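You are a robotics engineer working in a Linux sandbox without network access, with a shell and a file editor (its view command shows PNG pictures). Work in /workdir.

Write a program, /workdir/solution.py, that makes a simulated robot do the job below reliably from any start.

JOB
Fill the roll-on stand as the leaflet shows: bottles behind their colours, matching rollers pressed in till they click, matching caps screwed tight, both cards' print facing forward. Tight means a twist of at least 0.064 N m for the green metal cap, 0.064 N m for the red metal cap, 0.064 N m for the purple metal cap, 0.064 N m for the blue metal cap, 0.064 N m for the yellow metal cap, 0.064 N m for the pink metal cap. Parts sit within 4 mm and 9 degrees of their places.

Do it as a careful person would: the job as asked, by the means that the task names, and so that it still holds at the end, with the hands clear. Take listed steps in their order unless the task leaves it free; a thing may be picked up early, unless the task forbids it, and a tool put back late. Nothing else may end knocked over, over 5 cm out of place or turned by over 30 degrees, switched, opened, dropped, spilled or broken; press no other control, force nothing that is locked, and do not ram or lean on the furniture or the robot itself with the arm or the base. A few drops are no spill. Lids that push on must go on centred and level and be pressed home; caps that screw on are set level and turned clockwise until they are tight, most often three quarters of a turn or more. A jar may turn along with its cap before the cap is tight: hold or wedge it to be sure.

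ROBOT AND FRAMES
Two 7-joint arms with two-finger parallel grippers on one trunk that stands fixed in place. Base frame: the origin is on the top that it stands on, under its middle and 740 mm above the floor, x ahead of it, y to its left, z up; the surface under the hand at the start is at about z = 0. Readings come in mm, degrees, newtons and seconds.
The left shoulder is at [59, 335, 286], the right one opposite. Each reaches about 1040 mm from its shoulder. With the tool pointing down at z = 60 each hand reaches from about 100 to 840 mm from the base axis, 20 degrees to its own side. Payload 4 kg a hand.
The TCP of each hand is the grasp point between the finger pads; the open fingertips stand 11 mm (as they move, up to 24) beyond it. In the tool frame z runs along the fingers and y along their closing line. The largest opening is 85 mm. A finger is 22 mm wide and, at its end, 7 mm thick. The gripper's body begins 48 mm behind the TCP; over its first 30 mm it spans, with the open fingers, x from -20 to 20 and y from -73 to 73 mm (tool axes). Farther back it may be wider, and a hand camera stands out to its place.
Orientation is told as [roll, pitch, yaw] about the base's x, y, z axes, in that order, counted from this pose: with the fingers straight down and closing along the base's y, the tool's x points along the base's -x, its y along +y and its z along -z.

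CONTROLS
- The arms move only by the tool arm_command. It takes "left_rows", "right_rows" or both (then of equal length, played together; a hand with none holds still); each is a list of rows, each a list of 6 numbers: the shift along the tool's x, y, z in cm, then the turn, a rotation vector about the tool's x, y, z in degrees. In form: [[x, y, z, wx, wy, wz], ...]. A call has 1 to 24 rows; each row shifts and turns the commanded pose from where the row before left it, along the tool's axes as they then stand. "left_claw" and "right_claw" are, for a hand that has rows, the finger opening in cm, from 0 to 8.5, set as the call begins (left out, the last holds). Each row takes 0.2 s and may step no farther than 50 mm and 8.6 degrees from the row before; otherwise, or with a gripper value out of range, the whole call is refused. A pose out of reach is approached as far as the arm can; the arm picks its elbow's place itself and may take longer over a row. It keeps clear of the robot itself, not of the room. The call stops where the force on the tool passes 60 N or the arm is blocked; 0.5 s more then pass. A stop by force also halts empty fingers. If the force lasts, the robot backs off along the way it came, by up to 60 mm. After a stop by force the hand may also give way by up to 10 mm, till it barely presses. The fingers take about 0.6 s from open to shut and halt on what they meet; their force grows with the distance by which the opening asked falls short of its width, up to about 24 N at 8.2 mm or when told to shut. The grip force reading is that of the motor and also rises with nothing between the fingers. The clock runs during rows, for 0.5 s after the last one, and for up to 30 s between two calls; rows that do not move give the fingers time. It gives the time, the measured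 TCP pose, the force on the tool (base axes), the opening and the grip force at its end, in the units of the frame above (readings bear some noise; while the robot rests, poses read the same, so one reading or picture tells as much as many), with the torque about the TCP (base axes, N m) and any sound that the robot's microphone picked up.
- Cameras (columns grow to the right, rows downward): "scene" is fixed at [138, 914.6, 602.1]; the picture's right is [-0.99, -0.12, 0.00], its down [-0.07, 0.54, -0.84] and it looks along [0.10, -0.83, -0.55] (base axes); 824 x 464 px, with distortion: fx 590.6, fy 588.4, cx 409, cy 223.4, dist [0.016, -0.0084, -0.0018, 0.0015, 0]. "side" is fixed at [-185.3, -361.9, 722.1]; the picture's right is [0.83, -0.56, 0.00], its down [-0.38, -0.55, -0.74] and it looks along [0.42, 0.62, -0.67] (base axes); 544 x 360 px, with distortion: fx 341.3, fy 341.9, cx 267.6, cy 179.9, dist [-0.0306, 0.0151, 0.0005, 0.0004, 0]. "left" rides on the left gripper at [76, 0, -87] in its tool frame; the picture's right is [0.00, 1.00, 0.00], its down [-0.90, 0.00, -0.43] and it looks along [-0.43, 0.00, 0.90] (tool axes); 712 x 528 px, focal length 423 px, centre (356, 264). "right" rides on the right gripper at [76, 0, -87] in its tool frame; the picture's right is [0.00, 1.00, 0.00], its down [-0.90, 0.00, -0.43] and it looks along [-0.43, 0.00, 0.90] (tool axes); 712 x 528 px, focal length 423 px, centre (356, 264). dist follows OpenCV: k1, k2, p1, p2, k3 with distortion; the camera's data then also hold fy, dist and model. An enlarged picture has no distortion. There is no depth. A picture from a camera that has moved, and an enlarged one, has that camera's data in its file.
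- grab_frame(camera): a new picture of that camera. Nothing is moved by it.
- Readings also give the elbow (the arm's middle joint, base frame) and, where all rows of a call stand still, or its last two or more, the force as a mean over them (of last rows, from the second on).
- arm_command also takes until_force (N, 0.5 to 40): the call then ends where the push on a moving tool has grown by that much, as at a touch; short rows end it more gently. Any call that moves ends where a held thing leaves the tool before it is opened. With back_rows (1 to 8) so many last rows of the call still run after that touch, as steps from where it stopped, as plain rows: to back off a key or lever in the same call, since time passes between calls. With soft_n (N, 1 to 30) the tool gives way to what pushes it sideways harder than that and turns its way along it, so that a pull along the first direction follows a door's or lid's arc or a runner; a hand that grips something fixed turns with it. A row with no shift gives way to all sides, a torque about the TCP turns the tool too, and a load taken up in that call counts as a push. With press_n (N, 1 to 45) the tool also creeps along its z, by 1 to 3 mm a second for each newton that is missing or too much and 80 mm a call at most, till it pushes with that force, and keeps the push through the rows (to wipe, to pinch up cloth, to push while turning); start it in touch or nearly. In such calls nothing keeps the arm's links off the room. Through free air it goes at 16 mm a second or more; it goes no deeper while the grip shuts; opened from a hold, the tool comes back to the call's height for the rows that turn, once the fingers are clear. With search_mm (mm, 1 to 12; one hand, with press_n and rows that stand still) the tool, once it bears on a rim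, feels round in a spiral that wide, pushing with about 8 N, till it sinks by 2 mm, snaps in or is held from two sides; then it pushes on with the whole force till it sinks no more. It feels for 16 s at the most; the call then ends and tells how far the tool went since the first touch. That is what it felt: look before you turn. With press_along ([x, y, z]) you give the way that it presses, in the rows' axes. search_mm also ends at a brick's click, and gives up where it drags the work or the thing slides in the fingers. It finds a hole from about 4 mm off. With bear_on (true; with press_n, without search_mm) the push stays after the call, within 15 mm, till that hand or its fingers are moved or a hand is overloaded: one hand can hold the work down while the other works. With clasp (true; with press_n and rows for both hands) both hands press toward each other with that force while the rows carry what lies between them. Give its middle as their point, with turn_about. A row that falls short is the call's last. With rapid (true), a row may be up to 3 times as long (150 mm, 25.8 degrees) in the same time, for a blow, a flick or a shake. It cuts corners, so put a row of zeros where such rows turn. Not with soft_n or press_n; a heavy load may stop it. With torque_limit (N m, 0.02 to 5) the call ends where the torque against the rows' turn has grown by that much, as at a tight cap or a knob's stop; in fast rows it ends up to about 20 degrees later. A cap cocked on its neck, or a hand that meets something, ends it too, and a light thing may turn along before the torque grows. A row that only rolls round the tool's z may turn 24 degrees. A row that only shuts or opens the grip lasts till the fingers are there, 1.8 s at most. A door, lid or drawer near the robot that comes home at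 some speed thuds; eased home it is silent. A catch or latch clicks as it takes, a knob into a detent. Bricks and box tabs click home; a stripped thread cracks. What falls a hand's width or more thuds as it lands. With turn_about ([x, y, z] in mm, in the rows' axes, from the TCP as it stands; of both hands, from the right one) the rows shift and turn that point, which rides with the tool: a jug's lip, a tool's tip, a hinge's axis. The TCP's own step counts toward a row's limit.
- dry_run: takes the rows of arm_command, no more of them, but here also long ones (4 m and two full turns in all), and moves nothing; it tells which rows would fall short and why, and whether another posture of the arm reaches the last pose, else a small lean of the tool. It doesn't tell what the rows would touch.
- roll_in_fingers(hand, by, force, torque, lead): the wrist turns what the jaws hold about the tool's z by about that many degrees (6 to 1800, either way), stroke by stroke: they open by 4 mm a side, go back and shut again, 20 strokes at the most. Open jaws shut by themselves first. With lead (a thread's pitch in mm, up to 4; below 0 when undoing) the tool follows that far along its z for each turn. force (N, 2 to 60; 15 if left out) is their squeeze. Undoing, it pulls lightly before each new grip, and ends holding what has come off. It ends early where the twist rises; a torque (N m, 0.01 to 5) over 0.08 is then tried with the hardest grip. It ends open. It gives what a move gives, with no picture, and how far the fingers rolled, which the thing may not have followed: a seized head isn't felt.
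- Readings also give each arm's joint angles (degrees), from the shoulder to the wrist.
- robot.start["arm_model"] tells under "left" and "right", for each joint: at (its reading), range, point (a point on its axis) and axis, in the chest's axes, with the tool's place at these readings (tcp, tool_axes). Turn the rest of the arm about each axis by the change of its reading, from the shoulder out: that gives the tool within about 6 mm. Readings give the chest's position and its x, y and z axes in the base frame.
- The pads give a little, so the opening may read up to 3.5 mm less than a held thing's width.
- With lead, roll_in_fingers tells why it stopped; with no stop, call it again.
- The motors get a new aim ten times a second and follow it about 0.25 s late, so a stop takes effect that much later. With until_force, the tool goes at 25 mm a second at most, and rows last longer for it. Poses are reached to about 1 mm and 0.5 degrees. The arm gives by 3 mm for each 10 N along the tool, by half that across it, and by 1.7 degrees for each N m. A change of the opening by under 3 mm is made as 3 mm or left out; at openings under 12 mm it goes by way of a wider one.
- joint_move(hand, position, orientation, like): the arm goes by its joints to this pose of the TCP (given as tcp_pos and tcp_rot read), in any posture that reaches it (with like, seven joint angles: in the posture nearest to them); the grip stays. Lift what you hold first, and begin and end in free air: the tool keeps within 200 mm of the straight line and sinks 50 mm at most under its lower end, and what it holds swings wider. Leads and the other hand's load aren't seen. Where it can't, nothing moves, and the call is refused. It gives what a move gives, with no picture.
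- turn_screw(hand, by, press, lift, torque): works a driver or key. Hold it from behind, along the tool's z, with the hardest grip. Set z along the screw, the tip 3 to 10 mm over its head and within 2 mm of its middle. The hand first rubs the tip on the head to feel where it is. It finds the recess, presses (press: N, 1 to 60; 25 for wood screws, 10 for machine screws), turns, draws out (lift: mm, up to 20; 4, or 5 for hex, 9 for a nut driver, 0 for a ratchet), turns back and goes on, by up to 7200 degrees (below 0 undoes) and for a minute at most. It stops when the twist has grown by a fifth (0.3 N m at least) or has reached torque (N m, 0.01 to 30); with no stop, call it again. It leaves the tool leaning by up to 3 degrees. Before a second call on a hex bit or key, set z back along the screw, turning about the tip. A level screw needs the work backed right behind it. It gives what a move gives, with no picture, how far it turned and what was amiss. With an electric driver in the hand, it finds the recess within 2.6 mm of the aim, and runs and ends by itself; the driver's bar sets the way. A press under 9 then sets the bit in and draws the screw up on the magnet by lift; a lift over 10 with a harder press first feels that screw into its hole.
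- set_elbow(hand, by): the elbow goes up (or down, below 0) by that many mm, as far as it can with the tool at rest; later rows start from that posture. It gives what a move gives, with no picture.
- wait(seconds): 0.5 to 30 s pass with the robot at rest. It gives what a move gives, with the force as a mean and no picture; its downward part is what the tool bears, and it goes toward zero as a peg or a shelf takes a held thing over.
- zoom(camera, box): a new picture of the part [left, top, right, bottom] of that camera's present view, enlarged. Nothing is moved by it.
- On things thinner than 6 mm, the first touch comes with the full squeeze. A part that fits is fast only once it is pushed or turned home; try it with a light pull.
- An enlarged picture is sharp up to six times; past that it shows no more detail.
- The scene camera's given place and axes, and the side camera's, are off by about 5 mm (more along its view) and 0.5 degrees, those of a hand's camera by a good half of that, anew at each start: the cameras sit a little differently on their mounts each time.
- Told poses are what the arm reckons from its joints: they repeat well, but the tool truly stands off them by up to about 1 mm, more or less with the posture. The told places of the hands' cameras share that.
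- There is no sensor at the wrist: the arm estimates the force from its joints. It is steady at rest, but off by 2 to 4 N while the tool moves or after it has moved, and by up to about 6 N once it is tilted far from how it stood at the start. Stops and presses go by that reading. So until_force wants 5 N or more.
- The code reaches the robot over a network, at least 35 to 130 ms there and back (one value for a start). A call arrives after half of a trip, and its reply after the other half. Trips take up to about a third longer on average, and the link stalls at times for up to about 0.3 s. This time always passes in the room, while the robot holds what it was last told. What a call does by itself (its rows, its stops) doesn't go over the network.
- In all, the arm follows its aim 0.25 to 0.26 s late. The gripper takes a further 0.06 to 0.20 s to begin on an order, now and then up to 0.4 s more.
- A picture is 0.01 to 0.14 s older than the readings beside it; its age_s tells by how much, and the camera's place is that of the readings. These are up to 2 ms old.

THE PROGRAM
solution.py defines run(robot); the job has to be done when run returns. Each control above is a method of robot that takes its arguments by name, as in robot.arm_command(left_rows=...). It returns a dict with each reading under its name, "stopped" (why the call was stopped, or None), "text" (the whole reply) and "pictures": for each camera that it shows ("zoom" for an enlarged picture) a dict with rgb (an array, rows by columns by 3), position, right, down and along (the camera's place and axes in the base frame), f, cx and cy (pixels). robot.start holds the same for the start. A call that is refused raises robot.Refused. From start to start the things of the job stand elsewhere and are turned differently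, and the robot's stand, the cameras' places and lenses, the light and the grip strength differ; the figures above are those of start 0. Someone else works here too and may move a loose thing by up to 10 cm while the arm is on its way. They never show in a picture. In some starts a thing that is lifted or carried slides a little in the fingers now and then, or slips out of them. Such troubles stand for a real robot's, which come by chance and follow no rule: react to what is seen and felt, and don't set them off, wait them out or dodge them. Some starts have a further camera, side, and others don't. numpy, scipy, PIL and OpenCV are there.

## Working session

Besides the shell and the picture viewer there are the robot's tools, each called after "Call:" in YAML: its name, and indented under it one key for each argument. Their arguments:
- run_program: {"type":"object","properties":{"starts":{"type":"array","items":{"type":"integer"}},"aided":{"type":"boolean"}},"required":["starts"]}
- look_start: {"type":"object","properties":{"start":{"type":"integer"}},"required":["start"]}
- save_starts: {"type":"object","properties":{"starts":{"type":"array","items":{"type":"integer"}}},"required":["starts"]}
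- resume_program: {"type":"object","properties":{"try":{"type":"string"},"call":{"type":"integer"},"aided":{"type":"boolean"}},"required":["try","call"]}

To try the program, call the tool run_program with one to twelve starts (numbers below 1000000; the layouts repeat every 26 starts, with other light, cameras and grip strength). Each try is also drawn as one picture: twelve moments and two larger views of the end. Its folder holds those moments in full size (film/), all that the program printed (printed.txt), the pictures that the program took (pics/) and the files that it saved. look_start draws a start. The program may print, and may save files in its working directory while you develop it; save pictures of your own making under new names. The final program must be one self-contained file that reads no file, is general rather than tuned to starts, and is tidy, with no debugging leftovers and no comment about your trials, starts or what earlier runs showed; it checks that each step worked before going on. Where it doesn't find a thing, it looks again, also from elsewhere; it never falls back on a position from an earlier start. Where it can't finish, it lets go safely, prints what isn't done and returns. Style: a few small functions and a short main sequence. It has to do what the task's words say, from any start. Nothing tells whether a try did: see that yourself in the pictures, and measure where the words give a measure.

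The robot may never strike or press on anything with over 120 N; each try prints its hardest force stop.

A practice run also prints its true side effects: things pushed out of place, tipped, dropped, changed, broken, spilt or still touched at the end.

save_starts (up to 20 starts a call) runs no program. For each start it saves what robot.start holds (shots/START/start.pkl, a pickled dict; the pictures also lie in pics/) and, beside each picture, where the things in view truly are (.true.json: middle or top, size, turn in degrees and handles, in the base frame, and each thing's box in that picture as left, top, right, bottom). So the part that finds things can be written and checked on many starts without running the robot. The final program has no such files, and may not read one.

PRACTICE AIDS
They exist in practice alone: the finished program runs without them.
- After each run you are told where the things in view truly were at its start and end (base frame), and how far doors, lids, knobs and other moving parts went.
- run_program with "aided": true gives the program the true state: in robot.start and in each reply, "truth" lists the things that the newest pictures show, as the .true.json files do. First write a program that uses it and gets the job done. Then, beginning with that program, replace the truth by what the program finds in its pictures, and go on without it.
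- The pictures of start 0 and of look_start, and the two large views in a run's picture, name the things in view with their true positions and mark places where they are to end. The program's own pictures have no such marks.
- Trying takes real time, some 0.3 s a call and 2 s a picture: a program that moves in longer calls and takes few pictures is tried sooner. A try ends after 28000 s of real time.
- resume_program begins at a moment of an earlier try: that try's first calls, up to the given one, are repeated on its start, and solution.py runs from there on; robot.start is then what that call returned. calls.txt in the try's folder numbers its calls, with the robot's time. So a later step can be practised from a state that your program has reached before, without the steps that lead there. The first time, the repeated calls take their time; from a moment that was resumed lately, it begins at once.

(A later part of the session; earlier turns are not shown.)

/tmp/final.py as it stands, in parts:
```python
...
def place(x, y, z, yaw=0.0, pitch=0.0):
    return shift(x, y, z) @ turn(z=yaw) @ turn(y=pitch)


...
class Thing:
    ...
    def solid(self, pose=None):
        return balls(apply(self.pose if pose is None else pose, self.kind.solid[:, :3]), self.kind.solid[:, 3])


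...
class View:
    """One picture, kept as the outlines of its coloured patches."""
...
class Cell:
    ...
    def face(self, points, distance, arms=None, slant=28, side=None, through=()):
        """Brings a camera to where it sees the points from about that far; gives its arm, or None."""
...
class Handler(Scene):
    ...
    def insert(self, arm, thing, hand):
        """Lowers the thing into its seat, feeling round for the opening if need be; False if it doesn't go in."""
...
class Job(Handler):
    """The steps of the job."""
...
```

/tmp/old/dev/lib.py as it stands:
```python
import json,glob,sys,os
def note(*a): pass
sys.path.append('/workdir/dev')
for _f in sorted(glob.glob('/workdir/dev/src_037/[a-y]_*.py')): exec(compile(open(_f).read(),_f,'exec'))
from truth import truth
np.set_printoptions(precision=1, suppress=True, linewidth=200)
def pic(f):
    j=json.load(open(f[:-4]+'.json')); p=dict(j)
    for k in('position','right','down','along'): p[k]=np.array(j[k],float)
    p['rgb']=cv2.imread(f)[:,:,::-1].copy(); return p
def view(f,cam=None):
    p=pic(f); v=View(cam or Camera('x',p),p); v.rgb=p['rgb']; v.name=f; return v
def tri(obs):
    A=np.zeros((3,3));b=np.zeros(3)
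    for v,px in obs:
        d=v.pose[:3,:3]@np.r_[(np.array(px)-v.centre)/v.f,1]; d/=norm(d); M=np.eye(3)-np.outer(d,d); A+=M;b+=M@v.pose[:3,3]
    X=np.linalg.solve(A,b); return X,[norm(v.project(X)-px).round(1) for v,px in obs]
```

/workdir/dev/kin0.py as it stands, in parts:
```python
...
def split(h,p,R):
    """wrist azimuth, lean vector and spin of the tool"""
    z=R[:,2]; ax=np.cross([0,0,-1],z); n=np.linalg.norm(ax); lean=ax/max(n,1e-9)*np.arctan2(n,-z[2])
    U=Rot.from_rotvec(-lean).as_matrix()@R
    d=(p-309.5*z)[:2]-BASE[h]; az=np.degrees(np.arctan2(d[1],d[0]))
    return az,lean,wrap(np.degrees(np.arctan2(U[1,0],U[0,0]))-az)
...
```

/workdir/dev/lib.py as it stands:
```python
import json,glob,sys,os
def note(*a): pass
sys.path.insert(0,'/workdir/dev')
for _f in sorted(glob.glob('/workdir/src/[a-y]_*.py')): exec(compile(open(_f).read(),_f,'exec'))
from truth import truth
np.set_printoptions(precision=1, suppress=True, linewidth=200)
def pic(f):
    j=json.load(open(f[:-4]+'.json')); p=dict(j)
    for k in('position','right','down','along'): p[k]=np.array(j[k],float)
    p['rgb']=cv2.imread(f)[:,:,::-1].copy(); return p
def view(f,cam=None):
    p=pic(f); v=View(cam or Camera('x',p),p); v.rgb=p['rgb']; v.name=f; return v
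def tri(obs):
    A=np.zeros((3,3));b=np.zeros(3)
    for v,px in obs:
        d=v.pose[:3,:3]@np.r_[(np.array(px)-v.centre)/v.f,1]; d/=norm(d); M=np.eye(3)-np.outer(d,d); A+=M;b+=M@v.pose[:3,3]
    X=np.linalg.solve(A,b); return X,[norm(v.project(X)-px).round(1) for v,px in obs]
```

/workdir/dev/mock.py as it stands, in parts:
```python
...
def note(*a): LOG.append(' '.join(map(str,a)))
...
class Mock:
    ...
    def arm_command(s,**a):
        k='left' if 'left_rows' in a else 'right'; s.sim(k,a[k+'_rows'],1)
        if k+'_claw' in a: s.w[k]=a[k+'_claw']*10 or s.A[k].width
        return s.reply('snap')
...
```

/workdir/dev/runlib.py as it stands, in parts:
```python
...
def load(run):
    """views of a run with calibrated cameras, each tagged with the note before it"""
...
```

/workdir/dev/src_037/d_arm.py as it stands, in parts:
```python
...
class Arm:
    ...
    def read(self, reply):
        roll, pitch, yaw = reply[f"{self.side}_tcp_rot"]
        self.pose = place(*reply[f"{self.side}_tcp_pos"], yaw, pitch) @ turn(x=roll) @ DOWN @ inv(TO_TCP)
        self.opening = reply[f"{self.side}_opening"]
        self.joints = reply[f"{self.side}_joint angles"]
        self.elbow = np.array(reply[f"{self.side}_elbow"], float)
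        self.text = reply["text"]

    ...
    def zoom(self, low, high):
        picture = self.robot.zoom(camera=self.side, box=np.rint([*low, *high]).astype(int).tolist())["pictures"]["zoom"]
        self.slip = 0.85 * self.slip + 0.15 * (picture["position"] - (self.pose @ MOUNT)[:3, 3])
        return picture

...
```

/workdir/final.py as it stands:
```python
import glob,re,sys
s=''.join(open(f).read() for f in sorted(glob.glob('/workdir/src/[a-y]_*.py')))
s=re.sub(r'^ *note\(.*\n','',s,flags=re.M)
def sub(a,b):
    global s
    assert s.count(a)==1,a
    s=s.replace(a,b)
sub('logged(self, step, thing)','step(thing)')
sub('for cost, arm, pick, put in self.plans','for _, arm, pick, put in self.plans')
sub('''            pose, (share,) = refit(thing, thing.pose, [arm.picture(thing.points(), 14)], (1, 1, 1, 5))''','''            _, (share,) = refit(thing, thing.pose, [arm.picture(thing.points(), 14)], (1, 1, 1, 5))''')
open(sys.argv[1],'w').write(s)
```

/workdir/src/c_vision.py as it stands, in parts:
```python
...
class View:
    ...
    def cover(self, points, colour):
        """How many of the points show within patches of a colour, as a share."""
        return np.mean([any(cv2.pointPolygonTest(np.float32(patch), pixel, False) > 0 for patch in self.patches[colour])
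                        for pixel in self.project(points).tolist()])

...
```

Call:
run_program:
  starts: [104,109,113,119,125,132]

```text
start 104: the program ran to its end; ended at 216 s after 188 calls; force stops 0; side effects: none; picture: runs/041_start104/film.png
truly, at the start (base frame, mm): roll-on stand middle [299.0, 186.0, 16.0], turned -85.0 degrees; green roll-on bottle middle [444.0, 232.0, 34.0], turned -99.0 degrees; red roll-on bottle middle [182.0, 394.0, 34.0], turned -90.0 degrees; purple roll-on bottle middle [240.0, 381.0, 34.0], turned -67.0 degrees; blue roll-on bottle middle [202.0, 451.0, 34.0], turned -83.0 degrees; yellow roll-on bottle middle [129.0, 276.0, 34.0], turned -122.0 degrees; pink roll-on bottle middle [271.0, 429.0, 34.0], turned -86.0 degrees; header card middle [414.0, 400.0, 80.0], turned -95.0 degrees; price card middle [380.0, 403.0, 32.0], turned -95.0 degrees; green roller insert middle [329.0, 337.0, 6.0], turned -130.0 degrees; red roller insert middle [399.0, -119.0, 6.0], turned -135.0 degrees; purple roller insert middle [176.0, 186.0, 6.0], turned 22.0 degrees; blue roller insert middle [196.0, 259.0, 6.0], turned 119.0 degrees; yellow roller insert middle [170.0, -166.0, 6.0], turned 79.0 degrees; pink roller insert middle [106.0, 96.0, 6.0], turned 86.0 degrees; green metal cap middle [167.0, -15.0, 15.0], turned -94.0 degrees
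truly, at the end (base frame, mm): roll-on stand middle [300.0, 185.0, 16.0], turned -85.0 degrees; green roll-on bottle middle [444.0, 232.0, 34.0], turned -99.0 degrees; red roll-on bottle middle [182.0, 394.0, 34.0], turned -90.0 degrees; purple roll-on bottle middle [240.0, 381.0, 34.0], turned -67.0 degrees; blue roll-on bottle middle [202.0, 451.0, 34.0], turned -83.0 degrees; yellow roll-on bottle middle [129.0, 276.0, 34.0], turned -122.0 degrees; pink roll-on bottle middle [271.0, 429.0, 34.0], turned -86.0 degrees; header card middle [353.0, 189.0, 83.0], turned -85.0 degrees; price card middle [240.0, 180.0, 35.0], turned -85.0 degrees; green roller insert middle [329.0, 337.0, 6.0], turned -130.0 degrees; red roller insert middle [399.0, -119.0, 6.0], turned -135.0 degrees; purple roller insert middle [176.0, 186.0, 6.0], turned 22.0 degrees; blue roller insert middle [196.0, 259.0, 6.0], turned 119.0 degrees; yellow roller insert middle [170.0, -166.0, 6.0], turned 79.0 degrees; pink roller insert middle [106.0, 96.0, 6.0], turned 86.0 degrees; green metal cap middle [167.0, -15.0, 15.0], turned -94.0 degrees
header card let fall into holder
header card True stand
price card lost in stand
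price card True stand
real 203 cpu 20

start 109: the program ran to its end; ended at 235 s after 192 calls; force stops 0; side effects: none; picture: runs/041_start109/film.png
truly, at the start (base frame, mm): roll-on stand middle [262.0, 121.0, 16.0], turned -136.0 degrees; green roll-on bottle middle [296.0, 306.0, 34.0], turned -162.0 degrees; red roll-on bottle middle [469.0, 329.0, 34.0], turned -141.0 degrees; purple roll-on bottle middle [245.0, 277.0, 34.0], turned -154.0 degrees; blue roll-on bottle middle [318.0, 366.0, 34.0], turned -149.0 degrees; yellow roll-on bottle middle [235.0, 325.0, 34.0], turned 155.0 degrees; pink roll-on bottle middle [369.0, 241.0, 34.0], turned 164.0 degrees; header card middle [477.0, 206.0, 80.0], turned -143.0 degrees; price card middle [456.0, 233.0, 32.0], turned -143.0 degrees; green roller insert middle [287.0, -15.0, 6.0], turned 110.0 degrees; red roller insert middle [175.0, 236.0, 6.0], turned -53.0 degrees; purple roller insert middle [163.0, -18.0, 6.0], turned 49.0 degrees; blue roller insert middle [89.0, -110.0, 6.0], turned 86.0 degrees; yellow roller insert middle [73.0, -147.0, 6.0], turned -141.0 degrees; pink roller insert middle [41.0, 206.0, 6.0], turned -64.0 degrees; green metal cap middle [78.0, 158.0, 9.0], turned -109.0 degrees
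truly, at the end (base frame, mm): roll-on stand middle [262.0, 120.0, 16.0], turned -136.0 degrees; green roll-on bottle middle [296.0, 306.0, 34.0], turned -162.0 degrees; red roll-on bottle middle [469.0, 329.0, 34.0], turned -141.0 degrees; purple roll-on bottle middle [245.0, 277.0, 34.0], turned -154.0 degrees; blue roll-on bottle middle [318.0, 366.0, 34.0], turned -149.0 degrees; yellow roll-on bottle middle [235.0, 325.0, 34.0], turned 155.0 degrees; pink roll-on bottle middle [369.0, 241.0, 34.0], turned 164.0 degrees; header card middle [300.0, 80.0, 83.0], turned -136.0 degrees; price card middle [221.0, 164.0, 35.0], turned -136.0 degrees; green roller insert middle [287.0, -15.0, 6.0], turned 110.0 degrees; red roller insert middle [175.0, 236.0, 6.0], turned -53.0 degrees; purple roller insert middle [163.0, -18.0, 6.0], turned 49.0 degrees; blue roller insert middle [89.0, -110.0, 6.0], turned 86.0 degrees; yellow roller insert middle [73.0, -147.0, 6.0], turned -141.0 degrees; pink roller insert middle [41.0, 206.0, 6.0], turned -64.0 degrees; green metal cap middle [78.0, 158.0, 9.0], turned -109.0 degrees
header card let fall into holder
header card True stand
price card lost in stand
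price card True stand
real 232 cpu 25

start 113: the program ran to its end; ended at 245 s after 196 calls; force stops 0; side effects: none; picture: runs/041_start113/film.png
truly, at the start (base frame, mm): roll-on stand middle [311.0, -309.0, 16.0], turned -89.0 degrees; green roll-on bottle middle [296.0, -159.0, 34.0], turned -70.0 degrees; red roll-on bottle middle [381.0, -137.0, 34.0], turned -126.0 degrees; purple roll-on bottle middle [115.0, -203.0, 34.0], turned -95.0 degrees; blue roll-on bottle middle [177.0, -100.0, 34.0], turned -82.0 degrees; yellow roll-on bottle middle [125.0, -245.0, 34.0], turned -61.0 degrees; pink roll-on bottle middle [177.0, -240.0, 34.0], turned -7.0 degrees; header card middle [524.0, -153.0, 80.0], turned -112.0 degrees; price card middle [492.0, -140.0, 32.0], turned -112.0 degrees; green roller insert middle [338.0, -605.0, 6.0], turned -172.0 degrees; red roller insert middle [427.0, -360.0, 6.0], turned -8.0 degrees; purple roller insert middle [76.0, -470.0, 6.0], turned -150.0 degrees; blue roller insert middle [175.0, -341.0, 6.0], turned -50.0 degrees; yellow roller insert middle [164.0, -582.0, 6.0], turned -5.0 degrees; pink roller insert middle [223.0, -676.0, 6.0], turned 61.0 degrees; green metal cap middle [203.0, -494.0, 15.0], turned -88.0 degrees
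truly, at the end (base frame, mm): roll-on stand middle [311.0, -309.0, 16.0], turned -89.0 degrees; green roll-on bottle middle [296.0, -159.0, 34.0], turned -70.0 degrees; red roll-on bottle middle [381.0, -137.0, 34.0], turned -126.0 degrees; purple roll-on bottle middle [115.0, -203.0, 34.0], turned -95.0 degrees; blue roll-on bottle middle [177.0, -100.0, 34.0], turned -82.0 degrees; yellow roll-on bottle middle [125.0, -245.0, 34.0], turned -61.0 degrees; pink roll-on bottle middle [177.0, -240.0, 34.0], turned -7.0 degrees; header card middle [368.0, -308.0, 83.0], turned -89.0 degrees; price card middle [251.0, -309.0, 35.0], turned -89.0 degrees; green roller insert middle [338.0, -605.0, 6.0], turned -172.0 degrees; red roller insert middle [427.0, -360.0, 6.0], turned -8.0 degrees; purple roller insert middle [76.0, -470.0, 6.0], turned -150.0 degrees; blue roller insert middle [175.0, -341.0, 6.0], turned -50.0 degrees; yellow roller insert middle [164.0, -582.0, 6.0], turned -5.0 degrees; pink roller insert middle [223.0, -676.0, 6.0], turned 61.0 degrees; green metal cap middle [203.0, -494.0, 15.0], turned -88.0 degrees
header card let fall into holder
header card True stand
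price card lost in stand
price card True stand
real 238 cpu 22

start 119: the program ran to its end; ended at 210 s after 193 calls; force stops 0; side effects: none; picture: runs/041_start119/film.png
truly, at the start (base frame, mm): roll-on stand middle [256.0, 233.0, 16.0], turned -160.0 degrees; green roll-on bottle middle [409.0, 189.0, 34.0], turned -156.0 degrees; red roll-on bottle middle [494.0, 402.0, 34.0], turned -122.0 degrees; purple roll-on bottle middle [280.0, 468.0, 34.0], turned -115.0 degrees; blue roll-on bottle middle [433.0, 458.0, 34.0], turned 117.0 degrees; yellow roll-on bottle middle [321.0, 392.0, 34.0], turned -142.0 degrees; pink roll-on bottle middle [425.0, 354.0, 34.0], turned -110.0 degrees; header card middle [562.0, 242.0, 80.0], turned -143.0 degrees; price card middle [541.0, 270.0, 32.0], turned -143.0 degrees; green roller insert middle [287.0, -66.0, 6.0], turned 36.0 degrees; red roller insert middle [296.0, 86.0, 6.0], turned -36.0 degrees; purple roller insert middle [129.0, -121.0, 6.0], turned 50.0 degrees; blue roller insert middle [140.0, 23.0, 6.0], turned -32.0 degrees; yellow roller insert middle [461.0, 172.0, 6.0], turned -113.0 degrees; pink roller insert middle [292.0, 39.0, 6.0], turned 25.0 degrees; green metal cap middle [-23.0, 123.0, 15.0], turned -131.0 degrees
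truly, at the end (base frame, mm): roll-on stand middle [256.0, 232.0, 16.0], turned -160.0 degrees; green roll-on bottle middle [409.0, 189.0, 34.0], turned -156.0 degrees; red roll-on bottle middle [494.0, 402.0, 34.0], turned -122.0 degrees; purple roll-on bottle middle [280.0, 468.0, 34.0], turned -115.0 degrees; blue roll-on bottle middle [433.0, 458.0, 34.0], turned 117.0 degrees; yellow roll-on bottle middle [321.0, 392.0, 34.0], turned -142.0 degrees; pink roll-on bottle middle [425.0, 354.0, 34.0], turned -110.0 degrees; header card middle [275.0, 180.0, 83.0], turned -161.0 degrees; price card middle [236.0, 289.0, 35.0], turned -161.0 degrees; green roller insert middle [287.0, -66.0, 6.0], turned 36.0 degrees; red roller insert middle [296.0, 86.0, 6.0], turned -36.0 degrees; purple roller insert middle [129.0, -121.0, 6.0], turned 50.0 degrees; blue roller insert middle [140.0, 23.0, 6.0], turned -32.0 degrees; yellow roller insert middle [461.0, 172.0, 6.0], turned -113.0 degrees; pink roller insert middle [292.0, 39.0, 6.0], turned 25.0 degrees; green metal cap middle [-23.0, 123.0, 15.0], turned -131.0 degrees
header card let fall into holder
header card True stand
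price card lost in stand
price card True stand
real 230 cpu 28

start 125: the program ran to its end; ended at 309 s after 275 calls; force stops 0; side effects: none; picture: runs/041_start125/film.png
truly, at the start (base frame, mm): roll-on stand middle [211.0, -487.0, 16.0], turned -97.0 degrees; green roll-on bottle middle [323.0, -412.0, 34.0], turned -53.0 degrees; red roll-on bottle middle [85.0, -223.0, 34.0], turned -111.0 degrees; purple roll-on bottle middle [46.0, -426.0, 34.0], turned -68.0 degrees; blue roll-on bottle middle [9.0, -262.0, 34.0], turned -55.0 degrees; yellow roll-on bottle middle [171.0, -370.0, 34.0], turned -96.0 degrees; pink roll-on bottle middle [194.0, -287.0, 34.0], turned -59.0 degrees; header card middle [327.0, -268.0, 80.0], turned -99.0 degrees; price card middle [293.0, -262.0, 32.0], turned -99.0 degrees; green roller insert middle [371.0, -454.0, 6.0], turned -97.0 degrees; red roller insert middle [108.0, -524.0, 6.0], turned -157.0 degrees; purple roller insert middle [331.0, -537.0, 6.0], turned -72.0 degrees; blue roller insert middle [75.0, -708.0, 6.0], turned -65.0 degrees; yellow roller insert middle [276.0, -810.0, 6.0], turned 112.0 degrees; pink roller insert middle [369.0, -735.0, 6.0], turned -130.0 degrees; green metal cap middle [208.0, -815.0, 9.0], turned 179.0 degrees
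truly, at the end (base frame, mm): roll-on stand middle [211.0, -487.0, 16.0], turned -97.0 degrees; green roll-on bottle middle [323.0, -412.0, 34.0], turned -53.0 degrees; red roll-on bottle middle [85.0, -223.0, 34.0], turned -111.0 degrees; purple roll-on bottle middle [46.0, -426.0, 34.0], turned -68.0 degrees; blue roll-on bottle middle [9.0, -262.0, 34.0], turned -55.0 degrees; yellow roll-on bottle middle [171.0, -370.0, 34.0], turned -96.0 degrees; pink roll-on bottle middle [194.0, -287.0, 34.0], turned -59.0 degrees; header card middle [266.0, -494.0, 83.0], turned -97.0 degrees; price card middle [152.0, -480.0, 35.0], turned -97.0 degrees; green roller insert middle [371.0, -454.0, 6.0], turned -97.0 degrees; red roller insert middle [108.0, -524.0, 6.0], turned -157.0 degrees; purple roller insert middle [331.0, -537.0, 6.0], turned -72.0 degrees; blue roller insert middle [75.0, -708.0, 6.0], turned -65.0 degrees; yellow roller insert middle [276.0, -810.0, 6.0], turned 112.0 degrees; pink roller insert middle [369.0, -735.0, 6.0], turned -130.0 degrees; green metal cap middle [208.0, -815.0, 9.0], turned 179.0 degrees
header card let fall into holder
header card True stand
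price card stood on holder
price card True stand
real 309 cpu 50

start 132: the program ran to its end; ended at 383 s after 319 calls; force stops 0; side effects: none; picture: runs/041_start132/film.png
truly, at the start (base frame, mm): roll-on stand middle [236.0, 235.0, 16.0], turned 143.0 degrees; green roll-on bottle middle [388.0, 256.0, 34.0], turned -113.0 degrees; red roll-on bottle middle [467.0, 392.0, 34.0], turned 15.0 degrees; purple roll-on bottle middle [268.0, 384.0, 34.0], turned -130.0 degrees; blue roll-on bottle middle [359.0, 511.0, 34.0], turned -128.0 degrees; yellow roll-on bottle middle [350.0, 304.0, 34.0], turned -70.0 degrees; pink roll-on bottle middle [333.0, 398.0, 34.0], turned -158.0 degrees; header card middle [533.0, 294.0, 80.0], turned -110.0 degrees; price card middle [501.0, 306.0, 32.0], turned -110.0 degrees; green roller insert middle [278.0, -30.0, 6.0], turned 174.0 degrees; red roller insert middle [336.0, 89.0, 6.0], turned 140.0 degrees; purple roller insert middle [288.0, 120.0, 6.0], turned -138.0 degrees; blue roller insert middle [382.0, 60.0, 6.0], turned 148.0 degrees; pink roller insert middle [384.0, 143.0, 6.0], turned -156.0 degrees; green metal cap middle [114.0, -40.0, 15.0], turned -103.0 degrees; red metal cap middle [129.0, 62.0, 9.0], turned 112.0 degrees
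truly, at the end (base frame, mm): roll-on stand middle [236.0, 235.0, 16.0], turned 143.0 degrees; green roll-on bottle middle [388.0, 256.0, 34.0], turned -113.0 degrees; red roll-on bottle middle [467.0, 392.0, 34.0], turned 15.0 degrees; purple roll-on bottle middle [268.0, 384.0, 34.0], turned -130.0 degrees; blue roll-on bottle middle [359.0, 511.0, 34.0], turned -128.0 degrees; yellow roll-on bottle middle [350.0, 304.0, 34.0], turned -70.0 degrees; pink roll-on bottle middle [333.0, 398.0, 34.0], turned -158.0 degrees; header card middle [204.0, 191.0, 83.0], turned 143.0 degrees; price card middle [465.0, 317.0, 17.0], turned -110.0 degrees; green roller insert middle [278.0, -30.0, 6.0], turned 174.0 degrees; red roller insert middle [336.0, 89.0, 6.0], turned 140.0 degrees; purple roller insert middle [288.0, 120.0, 6.0], turned -138.0 degrees; blue roller insert middle [382.0, 60.0, 6.0], turned 148.0 degrees; pink roller insert middle [384.0, 143.0, 6.0], turned -156.0 degrees; green metal cap middle [114.0, -40.0, 15.0], turned -103.0 degrees; red metal cap middle [129.0, 62.0, 9.0], turned 112.0 degrees
header card let fall into holder
header card True stand
price card False None
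real 387 cpu 80
```

```bash
cd /workdir; n=$(grep -n "plan price" runs/041_start132/log.txt | head -1 | cut -d: -f1); tail -n +$((n-3)) runs/041_start132/log.txt | grep -v "in reach" | sed 's/J\[[^]]*\]*//' | cut -c1-220 | head -32; echo; grep -h "# card" runs/041_*/log.txt | cut -c1-120 | head -40
```

```text
[349.4] arm_c l n12 p[502.9 307.9 111.7] r[  -0.   -6. -110.] F1.9 w24.0  {'left_claw': 2.4} 
[350.6] set_e l n0 p[502.7 308.1 112. ] r[  -0.   -6. -110.] F1.4 w24.0  {'hand': 'left', 'by': 300} 
   # plan price card left 59 2 22 0 1 [  1.1 453.7  43.   -5.6   2.   69.1] [-15.9 250.1  55.3   3.6   4.8 -20.8]
[350.6] zoom {'camera': 'left', 'box': [130, 0, 688, 414]}
   # check card holder [517.6 299.8   0. ] [-0.2 -0.3  0. ] [ 0.   0.  -0.1] 0.88
[353.0] arm_c l n3 p[502.3 307.8  79.2] r[  -0.   -6. -110.] F1.8 w24.0  {'until_force': 10} 
[354.3] arm_c l n2 p[502.7 308.2  67.2] r[   0.   -6. -110.] F1.9 w24.0  {'until_force': 10} 
[355.7] arm_c l n2 p[502.7 308.2  67.3] r[   0.   -6. -110.] F2.0 w2.4  {'left_claw': 0.0} 
   # took price card [-0.1 -0.2  0.4] [ 0.1  0.2 -0.1] 2.4
[356.6] arm_c l n2 p[501.8 308.9 112.1] r[   0.   -6. -110.] F0.1 w0.0   
   # set down price card LOST 0.0 [501.  306.5  88.2]
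[358.1] arm_c l n3 p[501.9 308.4 111.9] r[   0.   -6. -110.] F0.3 w10.9  {'left_claw': 1.1} 
[359.0] arm_c l n2 p[502.4 308.2 157.1] r[   0.   -6. -110.] F0.6 w10.9   
[361.0] arm_c l n6 p[393.  299.6 271.5] r[  0.   0. -80.] F0.0 w10.9   
[361.0] zoom {'camera': 'left', 'box': [388, 110, 632, 291]}
   # card price card card holder 0 0.29 [471.2 312.1  59. ] 0.0
[362.5] arm_c l n3 p[368.9 331.  271.9] r[  0.   0. -70.] F0.5 w10.9   
[362.5] zoom {'camera': 'left', 'box': [82, 111, 321, 288]}
   # card price card stand 0 0.29 [300.1 271.9  59. ] 0.0
[364.9] arm_c l n7 p[327.9 484.2 223.9] r[ -0.  -0. -40.] F1.1 w10.9   
   # make way left 30 -6 151
[368.0] arm_c r n12 p[408.9 185.  242.2] r[  0.  -0. -20.] F0.8 w85.2   
[368.0] zoom {'camera': 'right', 'box': [460, 173, 682, 338]}
   # card price card card holder 45 0.08 [488.1 307.   59. ] 0.0
[371.2] arm_c r n11 p[258.7 -93.3 224.7] r[ -0.  -0. -26.] F1.0 w85.2   
   # make way right 30 -5 281
[373.1] arm_c l n6 p[368.8 330.7 271.1] r[  0.   0. -70.] F-0.9 w10.9   
[373.1] zoom {'camera': 'left', 'box': [80, 111, 321, 289]}
   # card price card stand 45 0.29 [300.2 272.   59. ] 0.0
[375.0] arm_c l n4 p[470.8 361.1 270.5] r[ -0.  -0. -60.] F0.9 w10.9   
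[375.0] zoom {'camera': 'left', 'box': [257, 187, 459, 337]}
   # card price card card holder -45 0.21 [473.8 322.2  59. ] 0.0

   # card price card card holder 0 0.0 [380.2 402.7  59. ] 0.0
   # card price card stand 0 0.46 [234.6 177.2  59. ] 1.0
   # card header card card holder 0 0.42 [475.8 207.5 107. ] 0.9208333333333333
   # card price card card holder 0 0.0 [456.3 232.6  59. ] 0.0
   # card price card stand 0 0.46 [219.9 165.5  59. ] 1.0
   # card price card card holder 0 0.0 [ 491.5 -141.4   59. ] 0.0
   # card price card stand 0 0.46 [ 248.7 -307.9   59. ] 1.0
   # card price card card holder 0 0.0 [542.  270.2  59. ] 0.0
   # card price card stand 0 0.46 [237.2 291.8  59. ] 1.0
   # card price card card holder 0 0.29 [471.2 312.1  59. ] 0.0
   # card price card stand 0 0.29 [300.1 271.9  59. ] 0.0
   # card price card card holder 45 0.08 [488.1 307.   59. ] 0.0
   # card price card stand 45 0.29 [300.2 272.   59. ] 0.0
   # card price card card holder -45 0.21 [473.8 322.2  59. ] 0.0
   # card price card stand -45 0.04 [266.4 290.5  59. ] 0.0
```

View /workdir/runs/041_start132/film.png

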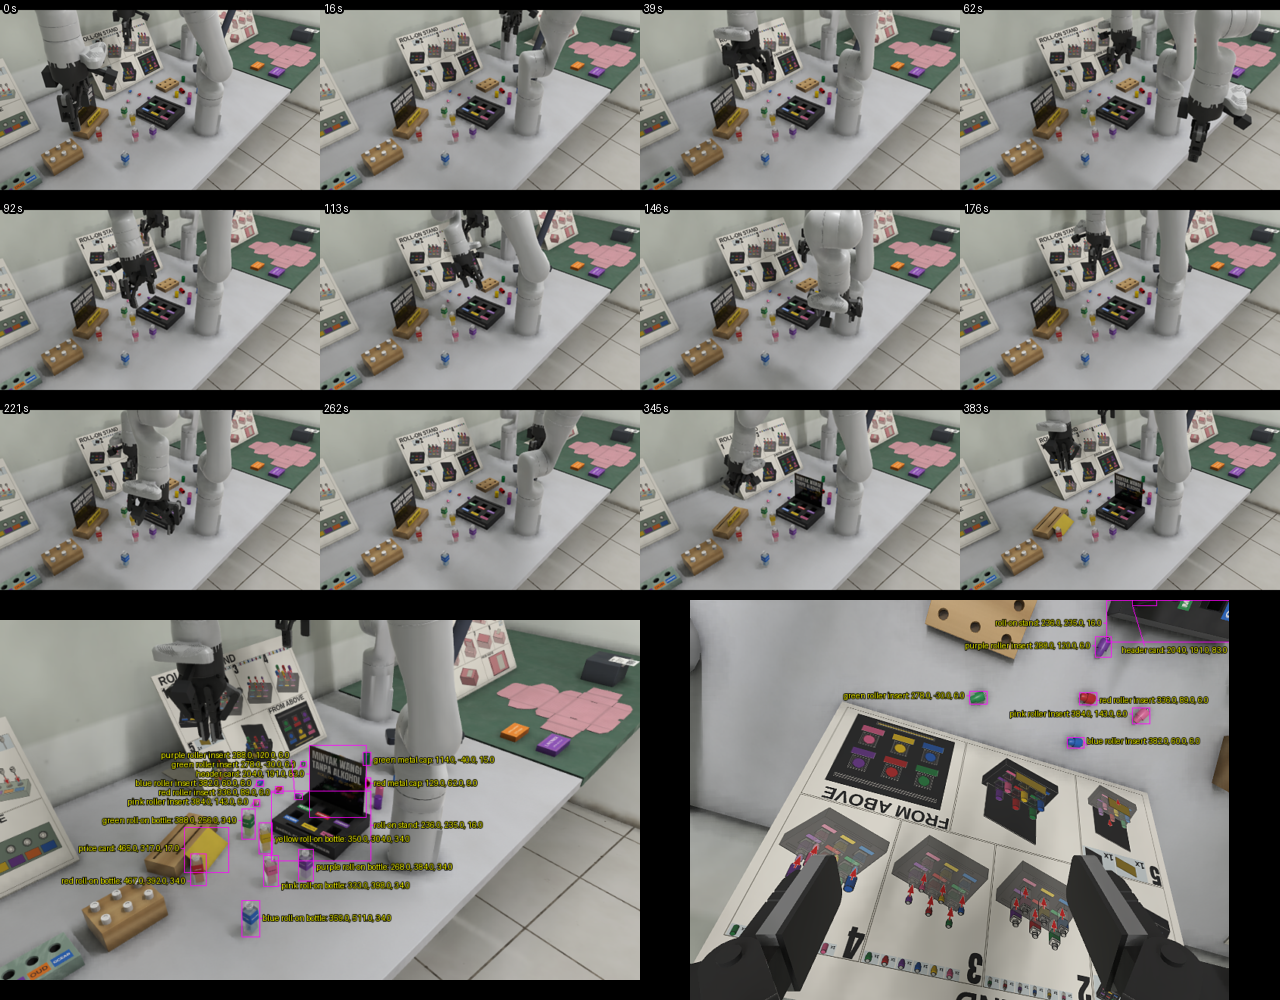

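```bash
cd /workdir; grep -n " 35[3-7]\.[0-9] s" runs/041_start132/calls.txt; python3 - <<'E'
import glob,re,collections
c=collections.Counter()
for f in sorted(glob.glob('runs/0[34]*/log.txt')):
    L=open(f).read().split('\n')
    for i,l in enumerate(L):
        m=re.match(r'   # took (\w+ card)',l)
        if m:
            n=L[i+1]; side=n.split()[2]; r=re.search(r'r\[\s*(\S+)\s+(\S+)',n); w=float(re.search(r' w(\S+)',n)[1])
            c[m[1],side,round(float(r[2])),w>1]+=1
for k in sorted(c): print(k,c[k])
E
cat > solution.py <<'E'
import numpy as np
def show(r,k):
    print(k,r['time'],r['left_tcp_pos'],r['left_contact_force'],r['left_opening'],r['left_gripper_force'],r['stopped'],[(t['centre'],t['tilt']) for t in r.get('truth') or [] if t['name']=='price card'])
def run(robot):
    show(robot.start,'start')
    up=np.array([np.sin(np.radians(6)),0,-np.cos(np.radians(6))])
    for i in range(9):
        r=robot.arm_command(left_rows=[[*(up*0.25),0,0,0]]*2); show(r,i)
        r=robot.zoom(camera='left',box=[100,100,612,480]); print([(t['centre'],t['tilt']) for t in r.get('truth') or [] if t['name']=='price card'])
E
```

```text
285:285 353.0 s arm_command
286:286 354.3 s arm_command
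287:287 355.7 s arm_command
288:288 356.6 s arm_command
('header card', 'l', -35, True) 2
('header card', 'l', -20, True) 4
('header card', 'l', -13, True) 2
('header card', 'l', -6, True) 4
('header card', 'l', 0, True) 62
('header card', 'l', 20, True) 1
('header card', 'r', -20, True) 2
('header card', 'r', -13, True) 1
('header card', 'r', 0, True) 10
('header card', 'r', 6, True) 1
('header card', 'r', 13, True) 1
('header card', 'r', 20, True) 7
('header card', 'r', 35, True) 5
('price card', 'l', -20, True) 9
('price card', 'l', -13, True) 4
('price card', 'l', -6, False) 1
('price card', 'l', -6, True) 4
('price card', 'l', 0, True) 20
('price card', 'l', 6, True) 1
('price card', 'l', 13, True) 3
('price card', 'l', 20, True) 8
('price card', 'l', 35, True) 1
('price card', 'r', 0, True) 3
('price card', 'r', 6, True) 1
('price card', 'r', 13, True) 4
('price card', 'r', 20, True) 12
```

Call:
resume_program:
  try: "041_start132"
  call: 287
  aided: true

```text
start 132: the program ran to its end; ended at 365 s after 18 calls; force stops 0; side effects: rollon price is still touched; picture: runs/042_start132/film.png
truly, at the start (base frame, mm): roll-on stand middle [236.0, 235.0, 16.0], turned 143.0 degrees; green roll-on bottle middle [388.0, 256.0, 34.0], turned -113.0 degrees; red roll-on bottle middle [467.0, 392.0, 34.0], turned 15.0 degrees; purple roll-on bottle middle [268.0, 384.0, 34.0], turned -130.0 degrees; blue roll-on bottle middle [359.0, 511.0, 34.0], turned -128.0 degrees; yellow roll-on bottle middle [350.0, 304.0, 34.0], turned -70.0 degrees; pink roll-on bottle middle [333.0, 398.0, 34.0], turned -158.0 degrees; header card middle [533.0, 294.0, 80.0], turned -110.0 degrees; price card middle [501.0, 306.0, 32.0], turned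 -110.0 degrees; green roller insert middle [278.0, -30.0, 6.0], turned 174.0 degrees; red roller insert middle [336.0, 89.0, 6.0], turned 140.0 degrees; purple roller insert middle [288.0, 120.0, 6.0], turned -138.0 degrees; blue roller insert middle [382.0, 60.0, 6.0], turned 148.0 degrees; pink roller insert middle [384.0, 143.0, 6.0], turned -156.0 degrees; green metal cap middle [114.0, -40.0, 15.0], turned -103.0 degrees; red metal cap middle [129.0, 62.0, 9.0], turned 112.0 degrees
truly, at the end (base frame, mm): roll-on stand middle [236.0, 235.0, 16.0], turned 143.0 degrees; green roll-on bottle middle [388.0, 256.0, 34.0], turned -113.0 degrees; red roll-on bottle middle [467.0, 392.0, 34.0], turned 15.0 degrees; purple roll-on bottle middle [268.0, 384.0, 34.0], turned -130.0 degrees; blue roll-on bottle middle [359.0, 511.0, 34.0], turned -128.0 degrees; yellow roll-on bottle middle [350.0, 304.0, 34.0], turned -70.0 degrees; pink roll-on bottle middle [333.0, 398.0, 34.0], turned -158.0 degrees; header card middle [204.0, 191.0, 83.0], turned 143.0 degrees; price card middle [503.0, 311.0, 54.0], turned -110.0 degrees; green roller insert middle [278.0, -30.0, 6.0], turned 174.0 degrees; red roller insert middle [336.0, 89.0, 6.0], turned 140.0 degrees; purple roller insert middle [288.0, 120.0, 6.0], turned -138.0 degrees; blue roller insert middle [382.0, 60.0, 6.0], turned 148.0 degrees; pink roller insert middle [384.0, 143.0, 6.0], turned -156.0 degrees; green metal cap middle [114.0, -40.0, 15.0], turned -103.0 degrees; red metal cap middle [129.0, 62.0, 9.0], turned 112.0 degrees
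start 355.7 [502.8, 308.2, 67.1] [-0.1, 0.8, 2.0] 2.4 17.2 None [([501.0, 306.0, 32.0], 0)]
0 356.6 [502.4, 309.4, 72.0] [0.6, 0.2, 0.2] 2.4 16.7 None [([501.0, 307.0, 37.0], 0)]
[([501.0, 307.0, 37.0], 0)]
1 357.7 [503.3, 310.3, 77.2] [-0.2, -0.4, 0.1] 2.4 17.3 None [([502.0, 308.0, 42.0], 0)]
[([502.0, 308.0, 42.0], 0)]
2 358.8 [503.3, 311.5, 82.3] [-0.6, -1.3, 0.5] 2.4 16.9 None [([502.0, 309.0, 47.0], 0)]
[([502.0, 309.0, 47.0], 0)]
3 359.9 [503.9, 312.5, 86.4] [-1.1, 0.2, 0.5] 2.4 17.8 None [([502.0, 310.0, 51.0], 0)]
[([502.0, 310.0, 51.0], 0)]
4 360.9 [504.7, 313.7, 92.1] [-0.6, -1.2, 0.3] 2.4 17.6 None [([503.0, 311.0, 57.0], 0)]
[([503.0, 311.0, 57.0], 0)]
5 362.0 [505.0, 314.3, 97.4] [-0.1, -0.7, -0.1] 2.4 17.4 None [([503.0, 312.0, 62.0], 0)]
[([503.0, 312.0, 62.0], 0)]
6 363.1 [505.2, 315.2, 101.8] [-0.1, -0.4, 0.3] 4.1 0.1 None [([502.0, 309.0, 45.0], 18)]
[([502.0, 309.0, 45.0], 18)]
7 364.1 [505.6, 316.3, 106.5] [-0.4, -1.7, -0.9] 2.4 16.5 None [([503.0, 310.0, 49.0], 18)]
[([503.0, 310.0, 49.0], 18)]
8 365.2 [505.6, 317.6, 111.2] [0.9, -1.5, -0.6] 2.4 16.4 None [([503.0, 311.0, 54.0], 18)]
[([503.0, 311.0, 54.0], 18)]
```

```bash
cd /workdir/dev; export OMP_NUM_THREADS=1; cat > hc.py <<'E'
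from lib import *
import pickle
first=pickle.load(open('/workdir/shots/135/start.pkl','rb'))
class Rb: start=first
job=Job(Rb); st=pickle.load(open('/workdir/runs/037_start135/lost.pkl','rb')); P='/workdir/runs/040_start135/pics/'
for a in job.arms: a.camera.offset=st['off'][a.side]
h=job.cards[0]
for n,arm,inside,what in ((1485,1,place(466.5,219.5,0,-143)@h.slot,'absent'),(1490,0,place(263,122,0,-137)@h.seat,'present'),(1493,0,place(466.5,219.5,0,-143)@h.slot,'absent')):
    v=View(job.arms[arm].camera,pic(P+f'{n}_zoom.png')); face=h.solid(inside)[:,:3]; print(what,v.cover(face[face[:,2]>36],'black'))
E
python3 hc.py; cd /workdir; python3 final.py solution.py; python3 dev/lint.py solution.py; awk 'length>125' solution.py; diff dev/final_037.py solution.py; mkdir -p dev/src_043; cp src/* dev/src_043; cp solution.py dev/final_043.py
```

```text
absent 0.0
present 0.8416666666666667
absent 0.04017857142857143
unused top ['run']
unused methods []
unused attrs set()
undefined []
words []
prints ['        print("Not done:", what)']
longest funcs [(27, 'deliver'), (25, 'calibrate'), (23, 'sightings'), (21, 'take'), (20, 'locate'), (19, 'survey')]
97a98
> BLACK = 45  # the greatest brightness that counts as black
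111a113
>     drop: float = 0  # how far above its seat it is let go, as the hand has no room lower down
160c162,163
< HEADER = Kind("card", (), slab(140, 2, range(-68, 70, 8), 7), grips=card_grips(59), width=2, depth=24)
---
> HEADER = Kind("card", pieces(box(140, 2, -75, 75)), slab(140, 2, range(-68, 70, 8), 7),
>               grips=card_grips(59), width=2, length=150, depth=24)
162c165
<              grips=card_grips(20), width=2, depth=24)
---
>              grips=card_grips(11), width=2, length=54, depth=24, drop=9)
192a196
>         self.slot = local  # a card's place in the holder
240a245,246
>         masks = {colour: (np.abs(wrap(hue - middle)) < width) & (saturation > least) & (saturation * value > 18)
>                  for colour, (middle, width, least) in HUES.items()}
242,243c248
<         for colour, (middle, width, least) in HUES.items():
<             mask = (np.abs(wrap(hue - middle)) < width) & (saturation > least) & (saturation * value > 18)
---
>         for colour, mask in dict(masks, black=value < BLACK).items():
273c278,280
<         """A kind's pieces at a pose. Of a bottle's label only what faces the camera shows."""
---
>         """What shows of a kind's pieces at a pose: a card above its slot, a bottle's label where it faces the camera."""
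>         if kind in (HEADER, PRICE):
>             return np.maximum(apply(pose, kind.pieces), (-np.inf, -np.inf, STAND_TOP))
302a310,314
>     def cover(self, points, colour):
>         """How many of the points show within patches of a colour, as a share."""
>         return np.mean([any(cv2.pointPolygonTest(np.float32(patch), pixel, False) > 0 for patch in self.patches[colour])
>                         for pixel in self.project(points).tolist()])
> 
809c821
<             Thing(HEADER, name="header card", base=self.holder, local=shift(0, 17, 80), seat=shift(0, 55.5, 83)),
---
>             Thing(HEADER, "black", name="header card", base=self.holder, local=shift(0, 17, 80), seat=shift(0, 55.5, 83)),
933a946,964
>     def look_for_card(self, card):
>         """Finds a lost card where it can have stayed upright: on or in the holder or the stand."""
>         card.put(None)
>         slots = [(base, base.pose @ slot) for base, slot in ((self.holder, card.slot), (self.stand, card.seat))
>                  if base.pose is not None]
>         for side, (base, inside) in product((0, 45, -45), slots):
>             on_top = above(inside, STAND_TOP + card.kind.length / 2 - inside[2, 3])
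>             points, face = apply(on_top, card.kind.pieces), card.solid(inside)[:, :3]
>             if arm := self.face(points, 330, slant=35, side=bearing(-base.pose[:3, 1]) + side, through=self.things):
>                 view = arm.picture(points, 20)
>                 on_top, (share,) = refit(card, on_top, [view], (8, 8, 0.2, 10), (16, 6, 2))
>                 if share > 0.7:
>                     card.put(on_top)
>                 elif view.cover(face[face[:, 2] > STAND_TOP + 4], card.colours[0]) > 0.7:
>                     card.put(inside, base)
>             if card.pose is not None:
>                 return True
>         return False
> 
944a976,977
>         if thing in self.cards:
>             return self.inspect(self.holder) if thing.base is self.holder else self.look_for_card(thing)
1002a1036
> CARD_LEEWAYS = [(22, 0), (14, 0), (8, 0)]
1086c1120
<         return self.stand.pose @ thing.seat
---
>         return above(self.stand.pose @ thing.seat, thing.kind.drop)
1093c1127
<         for spare, skew in LEEWAYS if thing in self.parts else LEEWAYS[:2]:
---
>         for spare, skew in LEEWAYS if thing in self.parts else CARD_LEEWAYS:
1149,1150c1183,1184
<     def lower(self, arm, hand, depth):
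<         """Feels its way down the last stretch to a pose; gives how far above it the hand is held up."""
---
>     def lower(self, arm, hand, depth, beyond=9):
>         """Feels its way down the last stretch to a pose and beyond; gives how far above it the hand is held up."""
1154c1188
<         for height in np.r_[depth - 0.5:depth - 5:-2, depth - 7.5:0:-3.5, -0.5:-9:-2]:
---
>         for height in np.r_[depth - 0.5:depth - 5:-2, depth - 7.5:0:-3.5, -0.5:-beyond:-2]:
1183c1217
<         home = 10 if depth > 20 else 3
---
>         home, beyond = 10 if depth > 20 else 3, 1 if thing.kind.drop else 9
1185c1219
<             height = self.lower(arm, shift(*x * along + y * hand[:3, 1]) @ hand, depth)
---
>             height = self.lower(arm, shift(*x * along + y * hand[:3, 1]) @ hand, depth, beyond)
1193a1228,1237
>     def push_home(self, arm, card):
>         """Follows a card down its slot with the shut fingertips; whether its edge is felt where it belongs."""
>         hover = arm.aim
>         card.put(self.stand.pose @ card.seat, self.stand)
>         touch = above(hover, card.points()[..., 2].max() + 11 * abs(hover[2, 0]) - hover[2, 3])
>         arm.grip(0)
>         height = self.lower(arm, touch, 7)
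>         arm.move([hover])
>         return abs(height) < 3.5
> 
1215,1216c1259
<             hopeless = self.stand.pose is None or (thing in self.cards and thing.base is None)
<             if hopeless or not self.inspect(thing.base or thing):
---
>             if self.stand.pose is None or not self.inspect(thing):
1217a1261,1262
>             if thing.base is self.stand:
>                 return True
1233c1278
<                 if thing in self.cards or self.in_seat(arm, thing):
---
>                 if thing.kind is HEADER or (self.push_home if thing.kind is PRICE else self.in_seat)(arm, thing):
```

```bash
cd /workdir; python3 - <<'E'
import sys; sys.path.insert(0,'dev')
from ed import *
sub('src/f_scene.py',('card.colours[0]) > 0.7:','card.colours[0]) > 0.55:'))
E
python3 final.py solution.py; python3 -m py_compile solution.py && echo ok; cp src/* dev/src_043; cp solution.py dev/final_043.py; grep -c "note(\|SPY" solution.py; md5sum solution.py
```

```text
ok
0
f76b80a9d72c4e3dc89466a537c0a3dd  solution.py
```

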